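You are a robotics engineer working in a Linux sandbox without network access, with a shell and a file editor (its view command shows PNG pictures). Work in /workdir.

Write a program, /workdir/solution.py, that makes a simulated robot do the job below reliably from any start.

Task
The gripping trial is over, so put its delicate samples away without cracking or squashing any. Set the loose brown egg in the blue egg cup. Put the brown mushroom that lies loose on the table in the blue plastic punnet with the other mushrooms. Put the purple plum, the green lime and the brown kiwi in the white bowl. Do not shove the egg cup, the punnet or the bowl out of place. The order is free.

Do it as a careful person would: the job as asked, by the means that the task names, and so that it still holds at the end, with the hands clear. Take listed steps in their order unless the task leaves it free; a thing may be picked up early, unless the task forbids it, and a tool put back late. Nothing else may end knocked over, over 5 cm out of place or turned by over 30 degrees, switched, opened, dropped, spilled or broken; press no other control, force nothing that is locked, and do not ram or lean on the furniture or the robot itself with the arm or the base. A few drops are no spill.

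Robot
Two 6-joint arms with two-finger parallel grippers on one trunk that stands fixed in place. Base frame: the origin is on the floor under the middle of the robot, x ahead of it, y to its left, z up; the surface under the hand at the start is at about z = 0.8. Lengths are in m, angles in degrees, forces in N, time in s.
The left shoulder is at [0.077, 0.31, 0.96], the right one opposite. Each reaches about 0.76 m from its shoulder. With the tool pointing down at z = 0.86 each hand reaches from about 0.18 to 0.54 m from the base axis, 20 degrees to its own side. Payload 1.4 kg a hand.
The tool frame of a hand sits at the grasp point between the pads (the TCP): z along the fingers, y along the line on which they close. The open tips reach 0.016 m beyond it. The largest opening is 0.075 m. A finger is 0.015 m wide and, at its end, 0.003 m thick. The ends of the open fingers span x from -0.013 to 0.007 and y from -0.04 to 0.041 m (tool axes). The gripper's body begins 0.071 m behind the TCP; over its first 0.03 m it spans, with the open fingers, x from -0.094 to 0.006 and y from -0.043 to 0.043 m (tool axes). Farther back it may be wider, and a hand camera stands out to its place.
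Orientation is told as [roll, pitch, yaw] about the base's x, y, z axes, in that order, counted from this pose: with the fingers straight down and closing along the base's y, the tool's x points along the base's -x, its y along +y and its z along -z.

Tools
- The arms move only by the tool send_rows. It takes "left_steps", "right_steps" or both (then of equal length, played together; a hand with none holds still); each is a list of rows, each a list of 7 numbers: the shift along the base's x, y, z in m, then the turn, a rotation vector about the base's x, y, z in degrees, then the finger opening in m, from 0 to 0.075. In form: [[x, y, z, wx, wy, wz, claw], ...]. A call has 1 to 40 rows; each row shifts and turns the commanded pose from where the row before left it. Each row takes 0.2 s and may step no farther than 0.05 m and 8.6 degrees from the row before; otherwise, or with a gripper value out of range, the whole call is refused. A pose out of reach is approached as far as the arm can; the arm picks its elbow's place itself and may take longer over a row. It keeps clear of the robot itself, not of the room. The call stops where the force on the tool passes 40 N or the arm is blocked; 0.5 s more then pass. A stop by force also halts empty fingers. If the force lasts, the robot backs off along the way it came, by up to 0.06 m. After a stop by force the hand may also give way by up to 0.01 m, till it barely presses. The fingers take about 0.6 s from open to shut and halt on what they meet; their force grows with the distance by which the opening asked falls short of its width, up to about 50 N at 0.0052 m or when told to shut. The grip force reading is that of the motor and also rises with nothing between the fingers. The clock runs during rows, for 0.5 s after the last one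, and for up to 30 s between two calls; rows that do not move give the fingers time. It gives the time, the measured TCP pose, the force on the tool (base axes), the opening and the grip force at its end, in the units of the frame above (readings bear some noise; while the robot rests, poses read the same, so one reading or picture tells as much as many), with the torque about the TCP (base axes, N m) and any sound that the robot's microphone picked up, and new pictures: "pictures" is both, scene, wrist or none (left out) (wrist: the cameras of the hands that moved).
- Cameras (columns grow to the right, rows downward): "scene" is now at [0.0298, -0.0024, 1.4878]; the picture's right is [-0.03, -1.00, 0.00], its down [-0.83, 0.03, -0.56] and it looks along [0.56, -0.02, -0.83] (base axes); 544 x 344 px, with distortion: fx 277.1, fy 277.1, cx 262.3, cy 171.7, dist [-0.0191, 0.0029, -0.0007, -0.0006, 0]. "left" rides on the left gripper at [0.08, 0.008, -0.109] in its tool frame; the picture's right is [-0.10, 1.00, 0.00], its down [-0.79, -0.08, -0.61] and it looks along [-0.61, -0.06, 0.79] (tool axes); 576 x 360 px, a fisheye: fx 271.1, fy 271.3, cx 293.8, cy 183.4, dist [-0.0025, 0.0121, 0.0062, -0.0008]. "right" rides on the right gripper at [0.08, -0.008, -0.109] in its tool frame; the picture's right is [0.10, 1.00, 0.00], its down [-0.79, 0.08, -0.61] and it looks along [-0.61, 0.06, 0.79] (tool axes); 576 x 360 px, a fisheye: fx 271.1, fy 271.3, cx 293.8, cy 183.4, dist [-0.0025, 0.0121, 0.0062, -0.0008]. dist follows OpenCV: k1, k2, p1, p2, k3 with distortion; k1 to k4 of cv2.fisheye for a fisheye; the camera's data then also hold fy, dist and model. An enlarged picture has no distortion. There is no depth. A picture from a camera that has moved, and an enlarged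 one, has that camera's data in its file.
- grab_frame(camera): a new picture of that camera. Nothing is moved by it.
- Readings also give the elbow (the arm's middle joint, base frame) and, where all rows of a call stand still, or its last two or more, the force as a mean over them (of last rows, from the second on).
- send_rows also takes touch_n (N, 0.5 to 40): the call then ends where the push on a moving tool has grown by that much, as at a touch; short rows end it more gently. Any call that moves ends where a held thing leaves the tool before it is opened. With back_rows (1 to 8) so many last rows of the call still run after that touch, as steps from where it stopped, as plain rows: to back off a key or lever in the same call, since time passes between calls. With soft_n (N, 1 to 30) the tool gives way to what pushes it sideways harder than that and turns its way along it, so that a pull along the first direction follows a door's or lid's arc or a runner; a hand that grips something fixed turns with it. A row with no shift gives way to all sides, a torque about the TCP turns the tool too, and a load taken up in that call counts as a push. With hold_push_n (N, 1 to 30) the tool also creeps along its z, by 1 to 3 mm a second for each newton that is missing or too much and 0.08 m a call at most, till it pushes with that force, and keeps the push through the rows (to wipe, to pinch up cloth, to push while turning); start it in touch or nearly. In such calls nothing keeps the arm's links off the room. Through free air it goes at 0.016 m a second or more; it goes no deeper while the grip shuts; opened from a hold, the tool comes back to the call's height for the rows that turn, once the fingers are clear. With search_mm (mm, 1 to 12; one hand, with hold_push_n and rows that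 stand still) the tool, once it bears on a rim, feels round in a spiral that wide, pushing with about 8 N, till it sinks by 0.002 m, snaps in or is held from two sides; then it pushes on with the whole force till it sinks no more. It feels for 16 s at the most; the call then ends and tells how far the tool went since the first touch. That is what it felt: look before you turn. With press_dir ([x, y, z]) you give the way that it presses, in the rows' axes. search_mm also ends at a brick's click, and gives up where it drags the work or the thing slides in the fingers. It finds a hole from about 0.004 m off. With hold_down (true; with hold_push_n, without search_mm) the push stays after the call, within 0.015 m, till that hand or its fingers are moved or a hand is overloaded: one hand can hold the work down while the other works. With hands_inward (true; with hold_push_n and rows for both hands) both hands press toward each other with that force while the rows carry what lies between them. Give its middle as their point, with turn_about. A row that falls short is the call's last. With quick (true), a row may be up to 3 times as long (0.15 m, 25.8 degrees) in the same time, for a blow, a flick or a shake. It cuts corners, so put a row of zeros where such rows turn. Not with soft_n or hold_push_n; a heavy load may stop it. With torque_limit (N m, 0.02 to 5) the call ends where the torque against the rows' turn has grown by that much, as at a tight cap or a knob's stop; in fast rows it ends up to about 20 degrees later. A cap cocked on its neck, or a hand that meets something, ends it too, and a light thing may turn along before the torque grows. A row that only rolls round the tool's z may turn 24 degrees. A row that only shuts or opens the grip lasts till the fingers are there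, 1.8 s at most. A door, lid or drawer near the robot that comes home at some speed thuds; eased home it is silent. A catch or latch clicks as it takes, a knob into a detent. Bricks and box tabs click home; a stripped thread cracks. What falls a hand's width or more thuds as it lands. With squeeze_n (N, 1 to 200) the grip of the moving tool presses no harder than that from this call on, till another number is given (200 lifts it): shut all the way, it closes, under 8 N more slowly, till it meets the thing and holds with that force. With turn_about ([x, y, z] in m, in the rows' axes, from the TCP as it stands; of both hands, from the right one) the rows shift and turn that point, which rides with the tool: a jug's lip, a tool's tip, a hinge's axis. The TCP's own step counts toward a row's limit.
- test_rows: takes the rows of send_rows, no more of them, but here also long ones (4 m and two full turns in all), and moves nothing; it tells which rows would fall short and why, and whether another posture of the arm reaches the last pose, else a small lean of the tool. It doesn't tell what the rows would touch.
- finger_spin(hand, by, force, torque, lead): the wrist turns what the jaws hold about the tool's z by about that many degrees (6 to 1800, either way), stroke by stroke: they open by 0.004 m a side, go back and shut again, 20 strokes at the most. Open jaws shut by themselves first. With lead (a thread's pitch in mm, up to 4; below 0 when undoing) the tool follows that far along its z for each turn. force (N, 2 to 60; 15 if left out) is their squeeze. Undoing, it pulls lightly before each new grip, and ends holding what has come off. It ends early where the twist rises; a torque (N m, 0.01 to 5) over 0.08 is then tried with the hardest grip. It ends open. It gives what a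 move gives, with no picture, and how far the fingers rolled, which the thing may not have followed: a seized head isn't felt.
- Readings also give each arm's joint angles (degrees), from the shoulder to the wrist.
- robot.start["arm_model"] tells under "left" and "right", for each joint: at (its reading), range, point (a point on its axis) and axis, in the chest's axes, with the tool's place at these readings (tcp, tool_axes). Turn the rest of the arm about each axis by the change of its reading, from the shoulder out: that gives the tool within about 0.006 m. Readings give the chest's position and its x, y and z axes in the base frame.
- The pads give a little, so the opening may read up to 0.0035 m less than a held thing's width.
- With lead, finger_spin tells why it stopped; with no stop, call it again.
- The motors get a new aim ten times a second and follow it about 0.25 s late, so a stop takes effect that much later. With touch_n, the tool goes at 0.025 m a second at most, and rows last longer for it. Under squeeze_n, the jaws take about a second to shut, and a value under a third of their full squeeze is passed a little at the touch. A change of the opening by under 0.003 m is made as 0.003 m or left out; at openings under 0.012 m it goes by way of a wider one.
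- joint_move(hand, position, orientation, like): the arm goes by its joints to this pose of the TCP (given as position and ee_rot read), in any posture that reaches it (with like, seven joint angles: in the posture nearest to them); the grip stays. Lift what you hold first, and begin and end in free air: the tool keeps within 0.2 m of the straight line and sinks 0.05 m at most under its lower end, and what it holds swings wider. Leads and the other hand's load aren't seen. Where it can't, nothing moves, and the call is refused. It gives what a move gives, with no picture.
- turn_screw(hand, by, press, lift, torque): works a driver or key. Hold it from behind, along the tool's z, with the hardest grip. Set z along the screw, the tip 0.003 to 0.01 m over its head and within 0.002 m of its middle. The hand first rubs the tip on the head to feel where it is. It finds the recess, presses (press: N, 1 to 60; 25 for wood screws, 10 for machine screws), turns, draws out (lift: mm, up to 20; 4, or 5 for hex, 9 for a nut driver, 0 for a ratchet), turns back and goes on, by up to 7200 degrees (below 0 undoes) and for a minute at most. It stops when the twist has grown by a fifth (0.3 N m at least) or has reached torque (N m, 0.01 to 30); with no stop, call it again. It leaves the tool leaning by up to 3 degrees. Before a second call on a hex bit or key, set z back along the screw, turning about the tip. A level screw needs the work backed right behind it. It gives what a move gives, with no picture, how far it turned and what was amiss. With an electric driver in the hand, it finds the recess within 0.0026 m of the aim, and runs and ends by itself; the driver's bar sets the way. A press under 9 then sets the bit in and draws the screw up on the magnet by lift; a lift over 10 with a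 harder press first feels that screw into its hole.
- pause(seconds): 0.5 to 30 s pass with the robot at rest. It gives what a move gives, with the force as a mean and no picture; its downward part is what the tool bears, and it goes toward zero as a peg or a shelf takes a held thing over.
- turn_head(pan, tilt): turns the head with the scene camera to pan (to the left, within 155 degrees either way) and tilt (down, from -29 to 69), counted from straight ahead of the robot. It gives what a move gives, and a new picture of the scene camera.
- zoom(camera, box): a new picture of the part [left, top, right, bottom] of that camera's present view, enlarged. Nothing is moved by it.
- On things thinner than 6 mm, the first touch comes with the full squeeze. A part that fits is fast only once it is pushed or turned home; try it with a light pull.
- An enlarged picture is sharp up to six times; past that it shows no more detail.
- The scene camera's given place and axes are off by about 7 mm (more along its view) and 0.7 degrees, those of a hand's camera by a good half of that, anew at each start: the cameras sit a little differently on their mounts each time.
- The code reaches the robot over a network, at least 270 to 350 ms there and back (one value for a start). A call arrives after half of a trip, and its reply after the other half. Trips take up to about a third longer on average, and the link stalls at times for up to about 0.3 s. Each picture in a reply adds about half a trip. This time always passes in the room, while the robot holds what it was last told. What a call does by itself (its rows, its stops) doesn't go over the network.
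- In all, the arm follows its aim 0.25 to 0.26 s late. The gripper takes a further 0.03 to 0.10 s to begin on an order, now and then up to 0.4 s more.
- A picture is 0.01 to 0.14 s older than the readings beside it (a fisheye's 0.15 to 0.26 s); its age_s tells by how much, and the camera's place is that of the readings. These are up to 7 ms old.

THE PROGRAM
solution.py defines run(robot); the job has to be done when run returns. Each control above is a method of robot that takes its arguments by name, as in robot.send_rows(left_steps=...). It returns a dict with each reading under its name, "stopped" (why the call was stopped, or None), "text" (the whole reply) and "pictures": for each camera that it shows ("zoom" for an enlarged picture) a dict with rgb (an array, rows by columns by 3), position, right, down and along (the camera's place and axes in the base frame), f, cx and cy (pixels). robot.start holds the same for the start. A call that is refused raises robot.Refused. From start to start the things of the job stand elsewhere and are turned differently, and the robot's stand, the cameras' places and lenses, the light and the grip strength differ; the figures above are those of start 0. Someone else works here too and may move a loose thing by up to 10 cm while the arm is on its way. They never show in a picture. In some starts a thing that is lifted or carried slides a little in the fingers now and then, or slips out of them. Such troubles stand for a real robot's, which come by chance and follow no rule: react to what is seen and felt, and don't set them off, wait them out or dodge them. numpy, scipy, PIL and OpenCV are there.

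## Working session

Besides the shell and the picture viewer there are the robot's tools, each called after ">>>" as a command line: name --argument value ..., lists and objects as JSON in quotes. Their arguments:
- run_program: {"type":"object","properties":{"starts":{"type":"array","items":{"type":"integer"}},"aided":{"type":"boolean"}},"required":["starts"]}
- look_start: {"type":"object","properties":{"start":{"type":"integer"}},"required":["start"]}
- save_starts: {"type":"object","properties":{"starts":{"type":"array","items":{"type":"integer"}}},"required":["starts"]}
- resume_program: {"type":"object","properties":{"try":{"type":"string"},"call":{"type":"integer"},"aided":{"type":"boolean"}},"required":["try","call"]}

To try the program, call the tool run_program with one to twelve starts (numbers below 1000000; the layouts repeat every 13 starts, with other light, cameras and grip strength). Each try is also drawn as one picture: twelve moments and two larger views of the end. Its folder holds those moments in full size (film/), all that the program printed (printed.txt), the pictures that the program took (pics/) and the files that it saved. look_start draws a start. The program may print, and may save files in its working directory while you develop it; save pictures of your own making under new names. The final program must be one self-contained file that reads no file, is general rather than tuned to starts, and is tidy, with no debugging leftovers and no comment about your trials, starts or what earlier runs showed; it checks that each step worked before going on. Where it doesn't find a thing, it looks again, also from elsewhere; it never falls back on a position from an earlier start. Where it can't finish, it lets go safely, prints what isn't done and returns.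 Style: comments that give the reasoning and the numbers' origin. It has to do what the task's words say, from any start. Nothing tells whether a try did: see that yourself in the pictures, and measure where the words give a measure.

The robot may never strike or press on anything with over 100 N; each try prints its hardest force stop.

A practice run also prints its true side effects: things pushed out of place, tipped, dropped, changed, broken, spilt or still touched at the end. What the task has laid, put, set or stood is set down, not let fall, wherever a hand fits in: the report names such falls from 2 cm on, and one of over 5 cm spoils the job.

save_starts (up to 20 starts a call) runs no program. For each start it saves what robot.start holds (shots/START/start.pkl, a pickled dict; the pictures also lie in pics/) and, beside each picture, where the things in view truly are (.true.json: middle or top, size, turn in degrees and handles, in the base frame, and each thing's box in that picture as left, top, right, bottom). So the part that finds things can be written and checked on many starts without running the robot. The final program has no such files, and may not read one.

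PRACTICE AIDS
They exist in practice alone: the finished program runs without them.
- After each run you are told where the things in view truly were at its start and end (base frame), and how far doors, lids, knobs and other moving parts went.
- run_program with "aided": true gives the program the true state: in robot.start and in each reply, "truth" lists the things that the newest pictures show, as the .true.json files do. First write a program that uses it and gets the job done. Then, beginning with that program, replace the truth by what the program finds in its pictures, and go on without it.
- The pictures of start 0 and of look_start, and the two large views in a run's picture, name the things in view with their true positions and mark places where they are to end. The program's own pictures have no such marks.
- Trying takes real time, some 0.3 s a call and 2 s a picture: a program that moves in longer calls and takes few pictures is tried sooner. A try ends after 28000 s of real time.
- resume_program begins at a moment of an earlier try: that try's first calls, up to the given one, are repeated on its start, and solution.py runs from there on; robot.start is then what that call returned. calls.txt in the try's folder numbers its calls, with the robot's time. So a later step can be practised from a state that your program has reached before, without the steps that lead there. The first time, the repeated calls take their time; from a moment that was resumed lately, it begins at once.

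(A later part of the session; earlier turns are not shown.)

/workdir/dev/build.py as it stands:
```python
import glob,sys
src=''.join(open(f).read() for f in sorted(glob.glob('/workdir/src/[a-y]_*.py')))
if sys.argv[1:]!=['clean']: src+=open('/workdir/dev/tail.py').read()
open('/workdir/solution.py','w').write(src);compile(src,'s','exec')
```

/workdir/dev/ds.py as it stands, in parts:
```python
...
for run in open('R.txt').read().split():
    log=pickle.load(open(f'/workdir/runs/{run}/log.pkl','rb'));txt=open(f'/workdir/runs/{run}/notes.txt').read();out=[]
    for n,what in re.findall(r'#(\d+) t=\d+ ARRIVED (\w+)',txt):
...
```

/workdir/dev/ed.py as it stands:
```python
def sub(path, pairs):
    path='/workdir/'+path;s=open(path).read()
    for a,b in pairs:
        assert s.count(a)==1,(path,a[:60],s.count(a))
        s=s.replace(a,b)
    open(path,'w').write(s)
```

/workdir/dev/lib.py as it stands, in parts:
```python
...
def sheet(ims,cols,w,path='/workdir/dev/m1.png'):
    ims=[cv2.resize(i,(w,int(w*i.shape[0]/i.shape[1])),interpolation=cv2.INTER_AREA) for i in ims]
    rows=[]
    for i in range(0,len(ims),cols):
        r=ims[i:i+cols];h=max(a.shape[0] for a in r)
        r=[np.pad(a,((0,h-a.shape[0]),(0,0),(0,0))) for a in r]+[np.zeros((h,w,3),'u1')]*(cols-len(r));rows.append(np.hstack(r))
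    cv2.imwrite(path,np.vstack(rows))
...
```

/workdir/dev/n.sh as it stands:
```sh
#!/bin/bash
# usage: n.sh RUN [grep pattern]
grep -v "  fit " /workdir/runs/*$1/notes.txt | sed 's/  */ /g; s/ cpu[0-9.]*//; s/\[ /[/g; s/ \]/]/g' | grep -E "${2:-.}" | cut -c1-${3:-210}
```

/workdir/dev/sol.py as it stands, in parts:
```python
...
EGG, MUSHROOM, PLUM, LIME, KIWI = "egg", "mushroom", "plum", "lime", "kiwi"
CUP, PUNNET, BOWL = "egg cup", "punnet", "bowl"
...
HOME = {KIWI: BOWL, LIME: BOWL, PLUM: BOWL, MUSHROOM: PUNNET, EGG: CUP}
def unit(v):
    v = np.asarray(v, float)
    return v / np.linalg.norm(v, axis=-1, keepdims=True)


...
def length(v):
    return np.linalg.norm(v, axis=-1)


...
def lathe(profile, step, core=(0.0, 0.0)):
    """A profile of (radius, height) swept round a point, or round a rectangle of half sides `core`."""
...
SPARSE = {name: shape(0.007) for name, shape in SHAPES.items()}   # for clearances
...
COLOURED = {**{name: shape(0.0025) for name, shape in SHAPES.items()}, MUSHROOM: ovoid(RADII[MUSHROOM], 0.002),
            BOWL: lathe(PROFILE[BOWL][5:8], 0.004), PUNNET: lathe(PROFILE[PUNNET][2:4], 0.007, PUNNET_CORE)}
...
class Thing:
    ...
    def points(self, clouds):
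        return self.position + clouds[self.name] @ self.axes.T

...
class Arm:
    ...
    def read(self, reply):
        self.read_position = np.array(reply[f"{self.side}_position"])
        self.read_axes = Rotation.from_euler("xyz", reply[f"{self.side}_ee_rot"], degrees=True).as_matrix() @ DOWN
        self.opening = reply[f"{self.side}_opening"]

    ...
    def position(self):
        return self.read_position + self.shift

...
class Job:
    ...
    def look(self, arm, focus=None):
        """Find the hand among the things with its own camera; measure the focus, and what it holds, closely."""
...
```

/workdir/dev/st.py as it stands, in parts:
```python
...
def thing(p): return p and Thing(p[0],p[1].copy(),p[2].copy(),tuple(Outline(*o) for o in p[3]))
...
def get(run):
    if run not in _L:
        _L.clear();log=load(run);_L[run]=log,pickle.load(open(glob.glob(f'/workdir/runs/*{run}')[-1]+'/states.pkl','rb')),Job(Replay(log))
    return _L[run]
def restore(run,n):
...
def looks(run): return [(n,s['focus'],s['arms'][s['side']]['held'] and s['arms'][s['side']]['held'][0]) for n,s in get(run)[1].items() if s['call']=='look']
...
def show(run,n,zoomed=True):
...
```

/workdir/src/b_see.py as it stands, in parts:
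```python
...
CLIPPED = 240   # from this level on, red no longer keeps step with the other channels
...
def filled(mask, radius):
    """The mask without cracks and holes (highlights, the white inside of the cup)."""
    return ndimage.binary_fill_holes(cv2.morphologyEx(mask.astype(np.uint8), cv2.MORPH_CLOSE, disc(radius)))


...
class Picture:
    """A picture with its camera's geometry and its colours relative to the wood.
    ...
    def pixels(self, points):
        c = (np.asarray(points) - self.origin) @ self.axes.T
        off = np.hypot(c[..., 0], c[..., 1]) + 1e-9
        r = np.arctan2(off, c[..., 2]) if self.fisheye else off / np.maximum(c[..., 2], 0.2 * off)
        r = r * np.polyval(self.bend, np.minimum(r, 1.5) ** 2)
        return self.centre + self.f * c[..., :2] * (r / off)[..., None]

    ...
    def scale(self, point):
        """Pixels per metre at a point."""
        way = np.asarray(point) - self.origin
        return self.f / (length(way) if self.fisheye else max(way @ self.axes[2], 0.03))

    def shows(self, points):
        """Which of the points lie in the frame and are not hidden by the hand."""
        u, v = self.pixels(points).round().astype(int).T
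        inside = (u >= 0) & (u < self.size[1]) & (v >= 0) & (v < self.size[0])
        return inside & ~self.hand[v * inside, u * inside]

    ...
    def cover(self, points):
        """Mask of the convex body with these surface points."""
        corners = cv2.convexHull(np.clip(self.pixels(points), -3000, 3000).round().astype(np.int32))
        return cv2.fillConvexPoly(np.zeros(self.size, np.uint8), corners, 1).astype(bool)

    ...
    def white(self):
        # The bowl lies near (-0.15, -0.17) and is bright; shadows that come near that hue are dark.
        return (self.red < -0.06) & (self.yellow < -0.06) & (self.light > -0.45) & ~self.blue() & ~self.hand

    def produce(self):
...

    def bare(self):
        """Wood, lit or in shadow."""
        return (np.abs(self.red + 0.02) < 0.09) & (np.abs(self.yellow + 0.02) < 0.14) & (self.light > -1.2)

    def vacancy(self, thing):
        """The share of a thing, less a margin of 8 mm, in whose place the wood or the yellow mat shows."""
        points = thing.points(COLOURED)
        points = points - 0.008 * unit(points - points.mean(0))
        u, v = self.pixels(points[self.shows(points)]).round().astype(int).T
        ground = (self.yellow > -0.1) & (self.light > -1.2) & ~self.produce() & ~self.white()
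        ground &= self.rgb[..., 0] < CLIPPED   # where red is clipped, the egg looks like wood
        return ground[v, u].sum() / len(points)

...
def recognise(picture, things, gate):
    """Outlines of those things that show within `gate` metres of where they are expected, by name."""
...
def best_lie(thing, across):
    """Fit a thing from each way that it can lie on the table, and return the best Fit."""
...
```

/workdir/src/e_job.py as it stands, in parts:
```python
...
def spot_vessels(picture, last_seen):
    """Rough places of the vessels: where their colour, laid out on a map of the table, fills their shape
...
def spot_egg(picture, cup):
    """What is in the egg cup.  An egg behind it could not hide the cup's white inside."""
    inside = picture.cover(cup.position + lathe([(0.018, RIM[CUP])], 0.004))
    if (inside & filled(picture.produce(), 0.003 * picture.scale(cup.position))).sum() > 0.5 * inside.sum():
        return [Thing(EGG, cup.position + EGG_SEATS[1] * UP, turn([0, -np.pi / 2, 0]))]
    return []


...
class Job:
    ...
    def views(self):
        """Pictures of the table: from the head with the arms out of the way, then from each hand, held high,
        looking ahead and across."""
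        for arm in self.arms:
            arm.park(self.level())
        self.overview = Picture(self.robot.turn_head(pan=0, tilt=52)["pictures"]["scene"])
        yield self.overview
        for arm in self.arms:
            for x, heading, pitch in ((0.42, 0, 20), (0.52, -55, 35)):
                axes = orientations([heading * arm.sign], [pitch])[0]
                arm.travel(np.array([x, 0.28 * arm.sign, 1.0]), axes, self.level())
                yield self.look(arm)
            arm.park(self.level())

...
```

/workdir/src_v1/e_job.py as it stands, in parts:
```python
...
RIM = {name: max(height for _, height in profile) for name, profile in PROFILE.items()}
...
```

```bash
cd /workdir; dev/n.sh 014_start43 'egg|!|vacancy|None' | tail -32; echo; dev/n.sh 014_start42 'egg|!|vacancy|None' | tail -22; dev/n.sh 014_start47 '!|vacancy'; dev/n.sh 014_start24 '!|vacancy'
```

```text
 release [498.2 -112.2 858.] h23/d-23 err[2.2 -12.2 -1.] true [496. -100. 859.] None
#66 t=119 SURVEY done ['kiwi', 'lime'] {'punnet': 5, 'bowl': 2, 'egg cup': 0}
 release [556.5 -129.1 871.5] h-72/d40 err[5.5 -12.1 -1.5] true [551. -117. 873.] None
#91 t=168 SURVEY done ['kiwi', 'lime', 'plum'] {'punnet': 5, 'bowl': 3, 'egg cup': 0}
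 vacancy hand egg cup 0.31
#95 ! look the egg cup is not where it was
#95 ! approach the egg cup is not where it was
#95 ! take the egg cup is not where it was
 !! step the egg cup is not where it was
#99 t=188 SURVEY done ['kiwi', 'lime', 'plum'] {'punnet': 5, 'bowl': 3, 'egg cup': 0}
 vacancy hand egg cup 0.55
#103 ! look the egg cup is not where it was
#103 ! approach the egg cup is not where it was
#103 ! take the egg cup is not where it was
 !! step the egg cup is not where it was
#106 t=209 SURVEY done ['kiwi', 'lime', 'plum'] {'punnet': 5, 'bowl': 3, 'egg cup': 0}
 cost left egg 11.9
 cost right egg inf
#110 t=215 look left egg at[385.9 412. 910.9][22. 35. -1.] shift[-1.9 -11. -2.1] twist[-0.7 -1.2 3.5] h-179/d6 err[-0.7 -13.4 -0.]
#114 t=220 look left egg at[403.9 421.7 856.4][10. 39. 0.] shift[-1.5 -12.9 0.] twist[-0.8 -0.6 3.4] h180/d10 err[-2.8 -10.9 -1.6]
#115 t=226 ARRIVED egg at[405.3 426.7 823.9][5. 45. -0.]
#118 TOOK egg opening 0.0414 held [1.1 0. 6.3]
#122 t=246 look left egg cup at[383.4 419.4 937.5][113. -49. 2.] shift[-5.1 -13.2 -3.9] twist[1.6 2.5 0.4] h0/d-0 err[-1.2 -11.8 -0.] held[-0.7 -1.8 6.5] err[-1.4 -12.1 2.7]
#125 t=250 look left egg cup at[430.3 338.1 897.9][117. -53. 0.] shift[-3. -12.8 -3.8] twist[2.4 2.8 0.9] h0/d-0 err[-0.5 -12.5 -0.] held[-1.2 -2.2 7.7] err[-0.3 -12.8 0.3]
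#127 t=255 ARRIVED egg cup at[427.3 341.5 879.3][116. -58. -0.]
#134 inspect egg cup head 0
#136 t=272 look left None at[422.2 282.2 998.7][2. 25. -3.] shift[-1. -9.2 -3.8] twist[0.2 -1.7 2.8]
#137 inspect egg cup hand 1 egg[0. 0. 68.]err[1. -1. 0.]
#137 t=272 SURVEY done ['egg', 'kiwi', 'lime', 'plum'] {'punnet': 5, 'bowl': 3, 'egg cup': 1}
 egg cup [433.4 338. 800.] h0/d-0 err[1.4 -12. -0.]
#161 t=329 SURVEY done ['egg', 'kiwi', 'lime', 'mushroom', 'plum'] {'punnet': 6, 'bowl': 3, 'egg cup': 1}
 egg cup [432.1 339.8 800.] h0/d-0 err[0.1 -10.2 0.]

#72 t=126 SURVEY done ['kiwi', 'lime'] {'punnet': 5, 'bowl': 2, 'egg cup': 0}
 vacancy head bowl 0.13
 vacancy hand bowl 0.14
 vacancy head bowl 0.13
 release [610.9 -38.3 880.] h105/d78 err[-11.1 4.7 -0.] true [622. -43. 880.] None
#97 t=177 SURVEY done ['kiwi', 'lime', 'plum'] {'punnet': 5, 'bowl': 3, 'egg cup': 0}
 vacancy hand bowl 0.27
 vacancy head bowl 0.1
#126 t=232 SURVEY done ['kiwi', 'lime', 'mushroom', 'plum'] {'punnet': 7, 'bowl': 3, 'egg cup': 0}
 cost left egg 15.1
 cost right egg inf
#130 t=239 look left egg at[582.5 386.6 931.3][-44. 28. 7.] shift[-20.4 19.4 -5.8] twist[-3.4 2.2 1.5] h-5/d9 err[-14.8 24.7 -0.2]
#134 t=244 look left egg at[581.1 389.6 920.8][-6. 40. 7.] shift[-19.9 20.5 -9.] twist[-2.9 1.6 0.] h-2/d5 err[-15.9 16.1 2.]
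#138 t=249 look left egg at[605. 381.8 865.2][1. 36. -0.] shift[-18.8 20.7 -5.9] twist[-2.9 1. 0.8] h-3/d4 err[-17.6 16.6 -1.8]
#139 t=254 ARRIVED egg at[603. 383.1 823.7][-0. 35. -0.]
#142 TOOK egg opening 0.0411 held [-5.2 0. 4.2]
#146 t=274 look left egg cup at[572.8 390. 943.5][-104. -53. -3.] shift[-15.3 25.4 -11.2] twist[-2.1 2.7 0.9] h0/d-0 err[-16.4 17.9 0.] held[-7. -1.2 2.7] err[-18.2 14.4 3.3]
#150 t=279 look left egg cup at[626.6 465.1 895.6][-104. -54. 0.] shift[-13.1 24.7 -11.8] twist[-2.1 2.6 0.9] h0/d-0 err[-17.9 18.1 0.] held[-7.2 -1.4 2.9] err[-18.2 16.5 4.]
#152 t=284 ARRIVED egg cup at[622.5 465.6 881.4][-103. -56. 0.]
#159 inspect egg cup head 1 egg[0. 0. 68.]err[0. -1. 8.]
#159 t=298 SURVEY done ['egg', 'kiwi', 'lime', 'mushroom', 'plum'] {'punnet': 7, 'bowl': 3, 'egg cup': 1}
 egg cup [622.1 467.7 800.] h0/d-0 err[-16.9 20.7 0.]
 vacancy head bowl 0.11
 vacancy head bowl 0.15
 vacancy head bowl 0.11
 vacancy head egg 0.12
 vacancy head egg 0.11
#102 ! look the mushroom is not where it was
#102 ! approach the mushroom is not where it was
#102 ! take the mushroom is not where it was
 !! step the mushroom is not where it was
 vacancy head bowl 0.2
 vacancy head bowl 0.11
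#101 ! look the mushroom is not where it was
#101 ! approach the mushroom is not where it was
#101 ! take the mushroom is not where it was
 !! step the mushroom is not where it was
 vacancy head bowl 0.19
 vacancy head bowl 0.14
```

View /workdir/runs/014_start42/film.png

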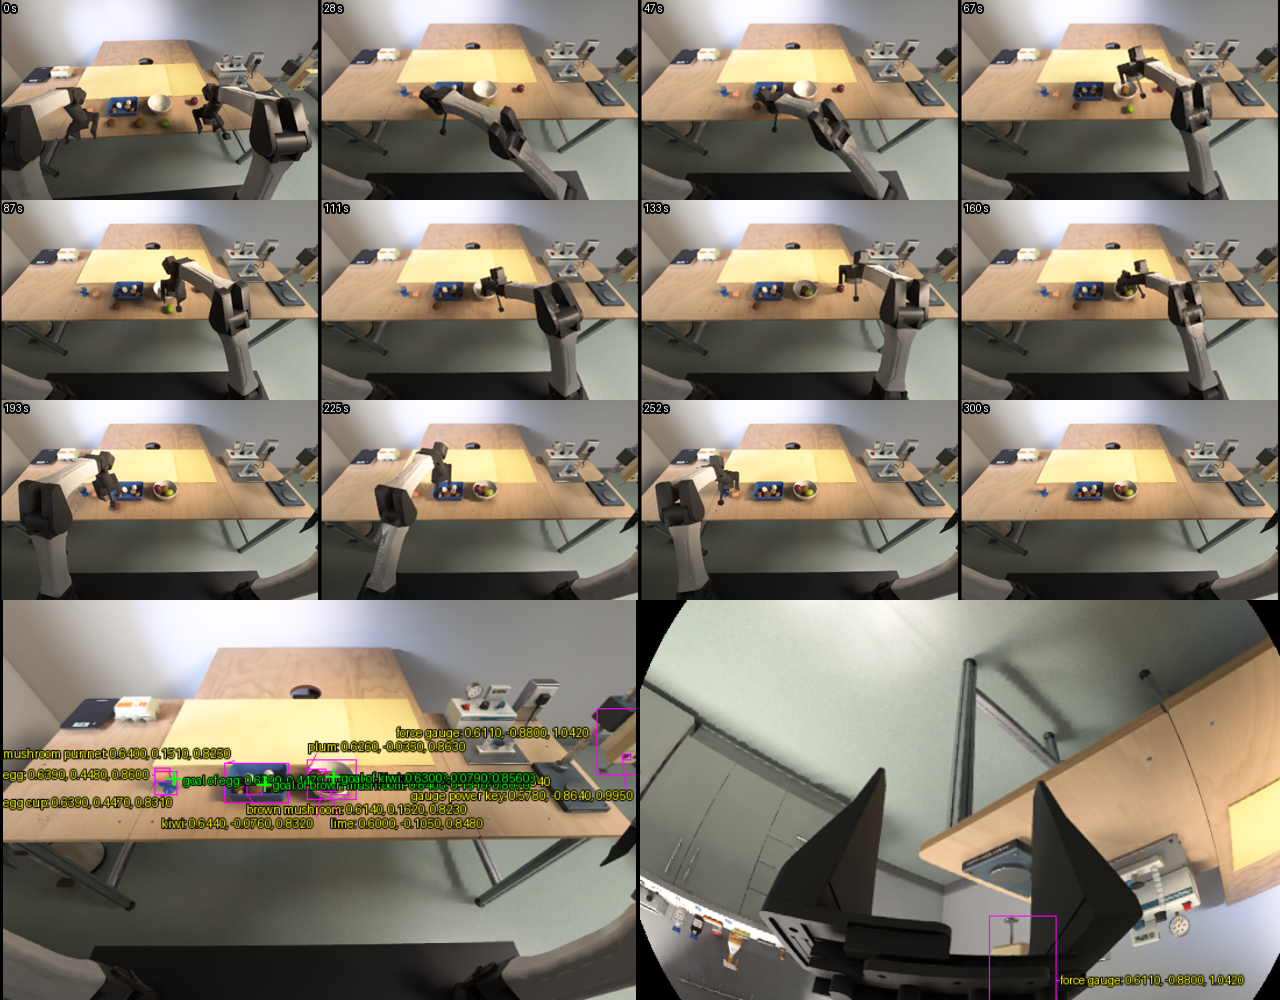

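```bash
cd /workdir; dev/n.sh 014_start47 ' mushroom \[|None|release'; dev/n.sh 014_start24 ' mushroom \['; cd dev; python - <<'E'
from st import *
ims=show('014_start43',93,False)+show('014_start43',101,False)
log=get('014_start43')[0]
for n in (133,134):
    print(n,log[n][0]); ims+=[list(log[n][2]['pictures'].values())[0]['rgb'][...,::-1].copy()]
sheet(ims,2,600)
E
```

```text
 mushroom [421.6 130.9 823.8] h0/d2 err[-1.4 1.9 0.]
 release [576.9 -144. 841.3] h21/d-22 err[-4.1 6. -1.7] true [581. -150. 843.] None
 release [527.5 -164.6 856.] h-151/d7 err[0.5 9.4 -3.] true [527. -174. 859.] None
 release [574.5 -185.7 864.4] h-122/d67 err[-4.5 2.3 1.4] true [579. -188. 863.] None
 mushroom [449.3 50.9 821.5] h-80/d53 err[-1.7 -0.1 -1.3]
 release [560. 163.8 838.4] h-5/d14 err[-5. -0.2 0.6] true [565. 164. 837.8] 14
 release [634.7 300.4 872.5] h178/d72 err[-8.3 -0.6 0.5] true [643. 301. 872.] 161
 mushroom [462.7 110.6 823.8] h-0/d-5 err[-11.3 -0.4 0.]
 mushroom [451.6 194.7 823.8] h-0/d-4 err[-15.4 -3.3 0.]
133 zoom
134 zoom
```

View /workdir/dev/m1.png

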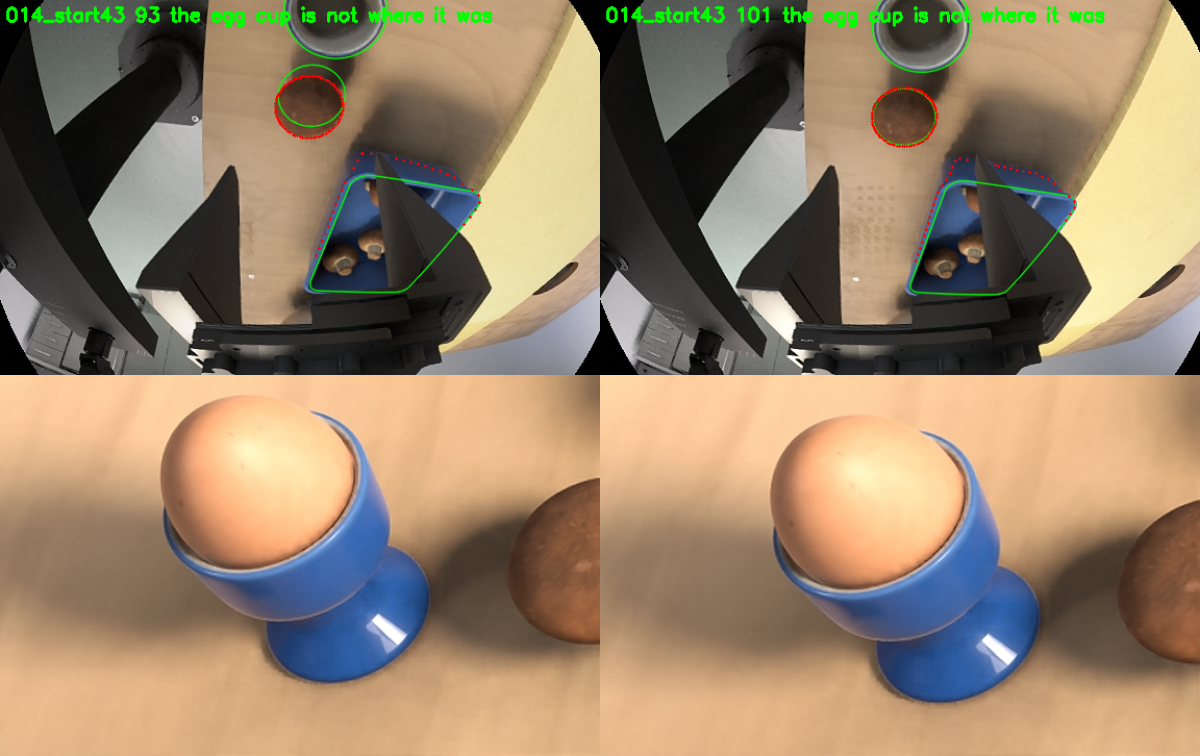

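```bash
cd /workdir/dev; cat > vac.py <<'E'
from st import *
from collections import defaultdict
rng=np.random.default_rng(0)
F=defaultdict(list);T=defaultdict(list)
def vac(p,t,lo,ye):
    pts=t.points(COLOURED);pts=pts-0.008*unit(pts-pts.mean(0));u,v=p.pixels(pts[p.shows(pts)]).round().astype(int).T
    g=(p.yellow>ye)&(p.light>lo)&p.rest
    return g[v,u].sum()/len(pts),len(u)/len(pts)
V=[(-1.2,-.1),(-.7,-.1),(-.5,-.1),(-.7,-.06),(-.5,-.06)]
for run in sorted(r.split('/')[-1] for r in glob.glob('/workdir/runs/014*')):
    for n,focus,held in looks(run):
        if focus not in HOME: continue
        job,arm,_=restore(run,n);job.check_neighbours=lambda *a:None
        try: p=job.look(arm,focus)
        except Setback: continue
        p.rest=~p.produce()&~p.white()&(p.rgb[...,0]<CLIPPED)
        for name,t in job.things.items():
            if name==focus or length(t.position-job.things[focus].position)>.35: continue
            F[name].append([vac(p,t,*v)[0] for v in V])
            for _ in range(3):
                g=replace(t,position=job.things[focus].position*[1,1,0]+t.position*[0,0,1]+np.r_[rng.uniform(-.15,.15,2),0])
                if g.position[0]>.42 and min(length(o.points(SPARSE)[::4,None,:2]-g.points(SPARSE)[::9,:2]).min() for o in job.things.values())>.01 and vac(p,g,0,0)[1]>.7: T[name].append([vac(p,g,*v)[0] for v in V])
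np.set_printoptions(precision=2)
for k in F: print(k,len(F[k]),'max',np.max(F[k],0),'>.3',(np.array(F[k])>.3).sum(0),'| hit',len(T[k]),(np.array(T[k])>.3).mean(0) if T[k] else '')
E
time python vac.py
```

```text
punnet 91 max [0.05 0.04 0.03 0.04 0.03] >.3 [0 0 0 0 0] | hit 8 [0.88 0.75 0.75 0.75 0.75]
bowl 99 max [0.36 0.36 0.27 0.33 0.27] >.3 [2 1 0 1 0] | hit 20 [0.45 0.45 0.45 0.4  0.4 ]
egg cup 68 max [0.55 0.06 0.04 0.05 0.04] >.3 [5 0 0 0 0] | hit 40 [0.88 0.88 0.85 0.85 0.85]
plum 41 max [0.01 0.01 0.01 0.   0.  ] >.3 [0 0 0 0 0] | hit 29 [0.93 0.93 0.9  0.86 0.83]
mushroom 37 max [0. 0. 0. 0. 0.] >.3 [0 0 0 0 0] | hit 28 [0.64 0.57 0.57 0.5  0.5 ]
egg 39 max [0.04 0.04 0.04 0.   0.  ] >.3 [0 0 0 0 0] | hit 18 [0.83 0.78 0.72 0.61 0.61]
lime 15 max [0.02 0.02 0.02 0.02 0.02] >.3 [0 0 0 0 0] | hit 3 [0. 0. 0. 0. 0.]
real	1m19.591s
user	1m43.499s
sys	0m0.678s
```

```bash
cd /workdir/dev; python - <<'E'
from ed import sub
sub('src/b_see.py',[('''        ground = (self.yellow > -0.1) & (self.light > -1.2) & ~self.produce() & ~self.white()
        ground &= self.rgb[..., 0] < CLIPPED   # where red is clipped, the egg looks like wood
''','''        # Shadows do not count: the shaded inside of a white vessel has much the same colour.
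        ground = (self.yellow > -0.1) & (self.light > -0.5) & ~self.produce() & ~self.white()
        if thing.name in (EGG, CUP):
            ground &= ~self.glaring()
'''),
('''    def bare(self):
''','''    def glaring(self):
        """Where red is clipped, egg and wood look alike."""
        return (self.rgb[..., 0] > CLIPPED) & (self.red + self.yellow > -0.2)

    def bare(self):
''')])
sub('src/e_job.py',[('''    if (inside & filled(picture.produce(), 0.003 * picture.scale(cup.position))).sum() > 0.5 * inside.sum():
''','''    shell = filled(picture.produce() | picture.glaring(), 0.003 * picture.scale(cup.position))
    if (inside & shell).sum() > 0.5 * inside.sum():
''')])
E
cat > eg.py <<'E'
# spot_egg share with and without the egg, from the head's enlarged pictures
from st import *
for run in sorted(r.split('/')[-1] for r in glob.glob('/workdir/runs/01[34]*')):
    log,S,job=get(run);txt=open(f'/workdir/runs/{run}/notes.txt').read();import re;out=[]
    for n in map(int,re.findall(r'#(\d+) inspect egg cup head',txt)):
        o=Picture([r for k,kw,r in log[:n] if k=='turn_head'][-1]['pictures']['scene']);p=Picture(log[n][2]['pictures']['zoom'],o.wood)
        cup=spot_vessels(o,{}).get(CUP)
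        if cup is None: continue
        ol=recognise(p,[cup],.03).get(CUP);cup=best_lie(replace(cup,outlines=(ol,)),.015).things[0] if ol else cup
        inside=p.cover(cup.position+lathe([(0.018,RIM[CUP])],0.004))
        out.append('%.2f/%.2f'%tuple((inside&filled(m,0.003*p.scale(cup.position))).sum()/inside.sum() for m in (p.produce(),p.produce()|p.glaring())))
    print(run[1:],*out,end=' | ')
E
python eg.py
```

```text
13_start13 0.00/0.00 0.52/1.00 | 13_start15 0.00/0.00 0.99/0.99 | 13_start17 0.00/0.00 1.00/1.00 | 13_start18 0.00/0.00 1.00/1.00 | 13_start19 0.00/0.00 1.00/1.00 | 13_start20 0.00/0.00 1.00/1.00 | 13_start21 0.00/0.00 0.95/0.95 | 13_start22 0.00/0.00 1.00/1.00 | 13_start23 0.00/0.00 1.00/1.00 | 13_start24 0.00/0.00 | 13_start27 0.00/0.00 1.00/1.00 | 13_start29 0.00/0.00 1.00/1.00 | 14_start17 0.00/0.00 1.00/1.00 | 14_start22 0.00/0.00 1.00/1.00 | 14_start24 0.00/0.00 0.52/1.00 | 14_start27 0.00/0.00 1.00/1.00 | 14_start40 0.00/0.00 1.00/1.00 | 14_start41 0.00/0.00 0.92/0.92 | 14_start42 0.00/0.00 0.52/1.00 | 14_start43 0.00/0.00 0.29/1.00 | 14_start44 0.00/0.00 1.00/1.00 | 14_start45 0.00/0.00 1.00/1.00 | 14_start46 0.00/0.00 1.00/1.00 | 14_start47 0.00/0.00 1.00/1.00 | 
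```

```bash
cd /workdir/dev; python build.py clean; cd ..; python -m pyflakes solution.py 2>&1 | head; awk 'length>120{print FILENAME": "FNR": "length}' solution.py; python - <<'E'
import ast,re,collections
s=open('/workdir/solution.py').read();t=ast.parse(s)
defs=set()
for n in ast.walk(t):
    if isinstance(n,(ast.FunctionDef,ast.ClassDef)): defs.add(n.name)
    if isinstance(n,ast.Name) and isinstance(n.ctx,ast.Store): defs.add(n.id)
    if isinstance(n,ast.Attribute) and isinstance(n.ctx,ast.Store): defs.add(n.attr)
    if isinstance(n,ast.alias): defs.add(n.asname or n.name)
use=collections.Counter([n.id for n in ast.walk(t) if isinstance(n,ast.Name) and isinstance(n.ctx,ast.Load)]+[n.attr for n in ast.walk(t) if isinstance(n,ast.Attribute) and isinstance(n.ctx,ast.Load)])
print([d for d in defs if not use[d]])
for f in ast.walk(t):
    if isinstance(f,ast.FunctionDef):
        loads={n.id for n in ast.walk(f) if isinstance(n,ast.Name) and isinstance(n.ctx,ast.Load)}
        st={n.id for n in ast.walk(f) if isinstance(n,ast.Name) and isinstance(n.ctx,ast.Store)}|{a.arg for a in f.args.args}
        u=st-loads-{'_','self'}
        if u: print(f.name,u)
E
wc solution.py; grep -n -i -E "start [0-9]|trial|run [0-9]|earlier|debug|TODO" solution.py
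```

```text
python3.13: No module named pyflakes
['run', '_', '__init__']
 1571 10716 85776 solution.py
```

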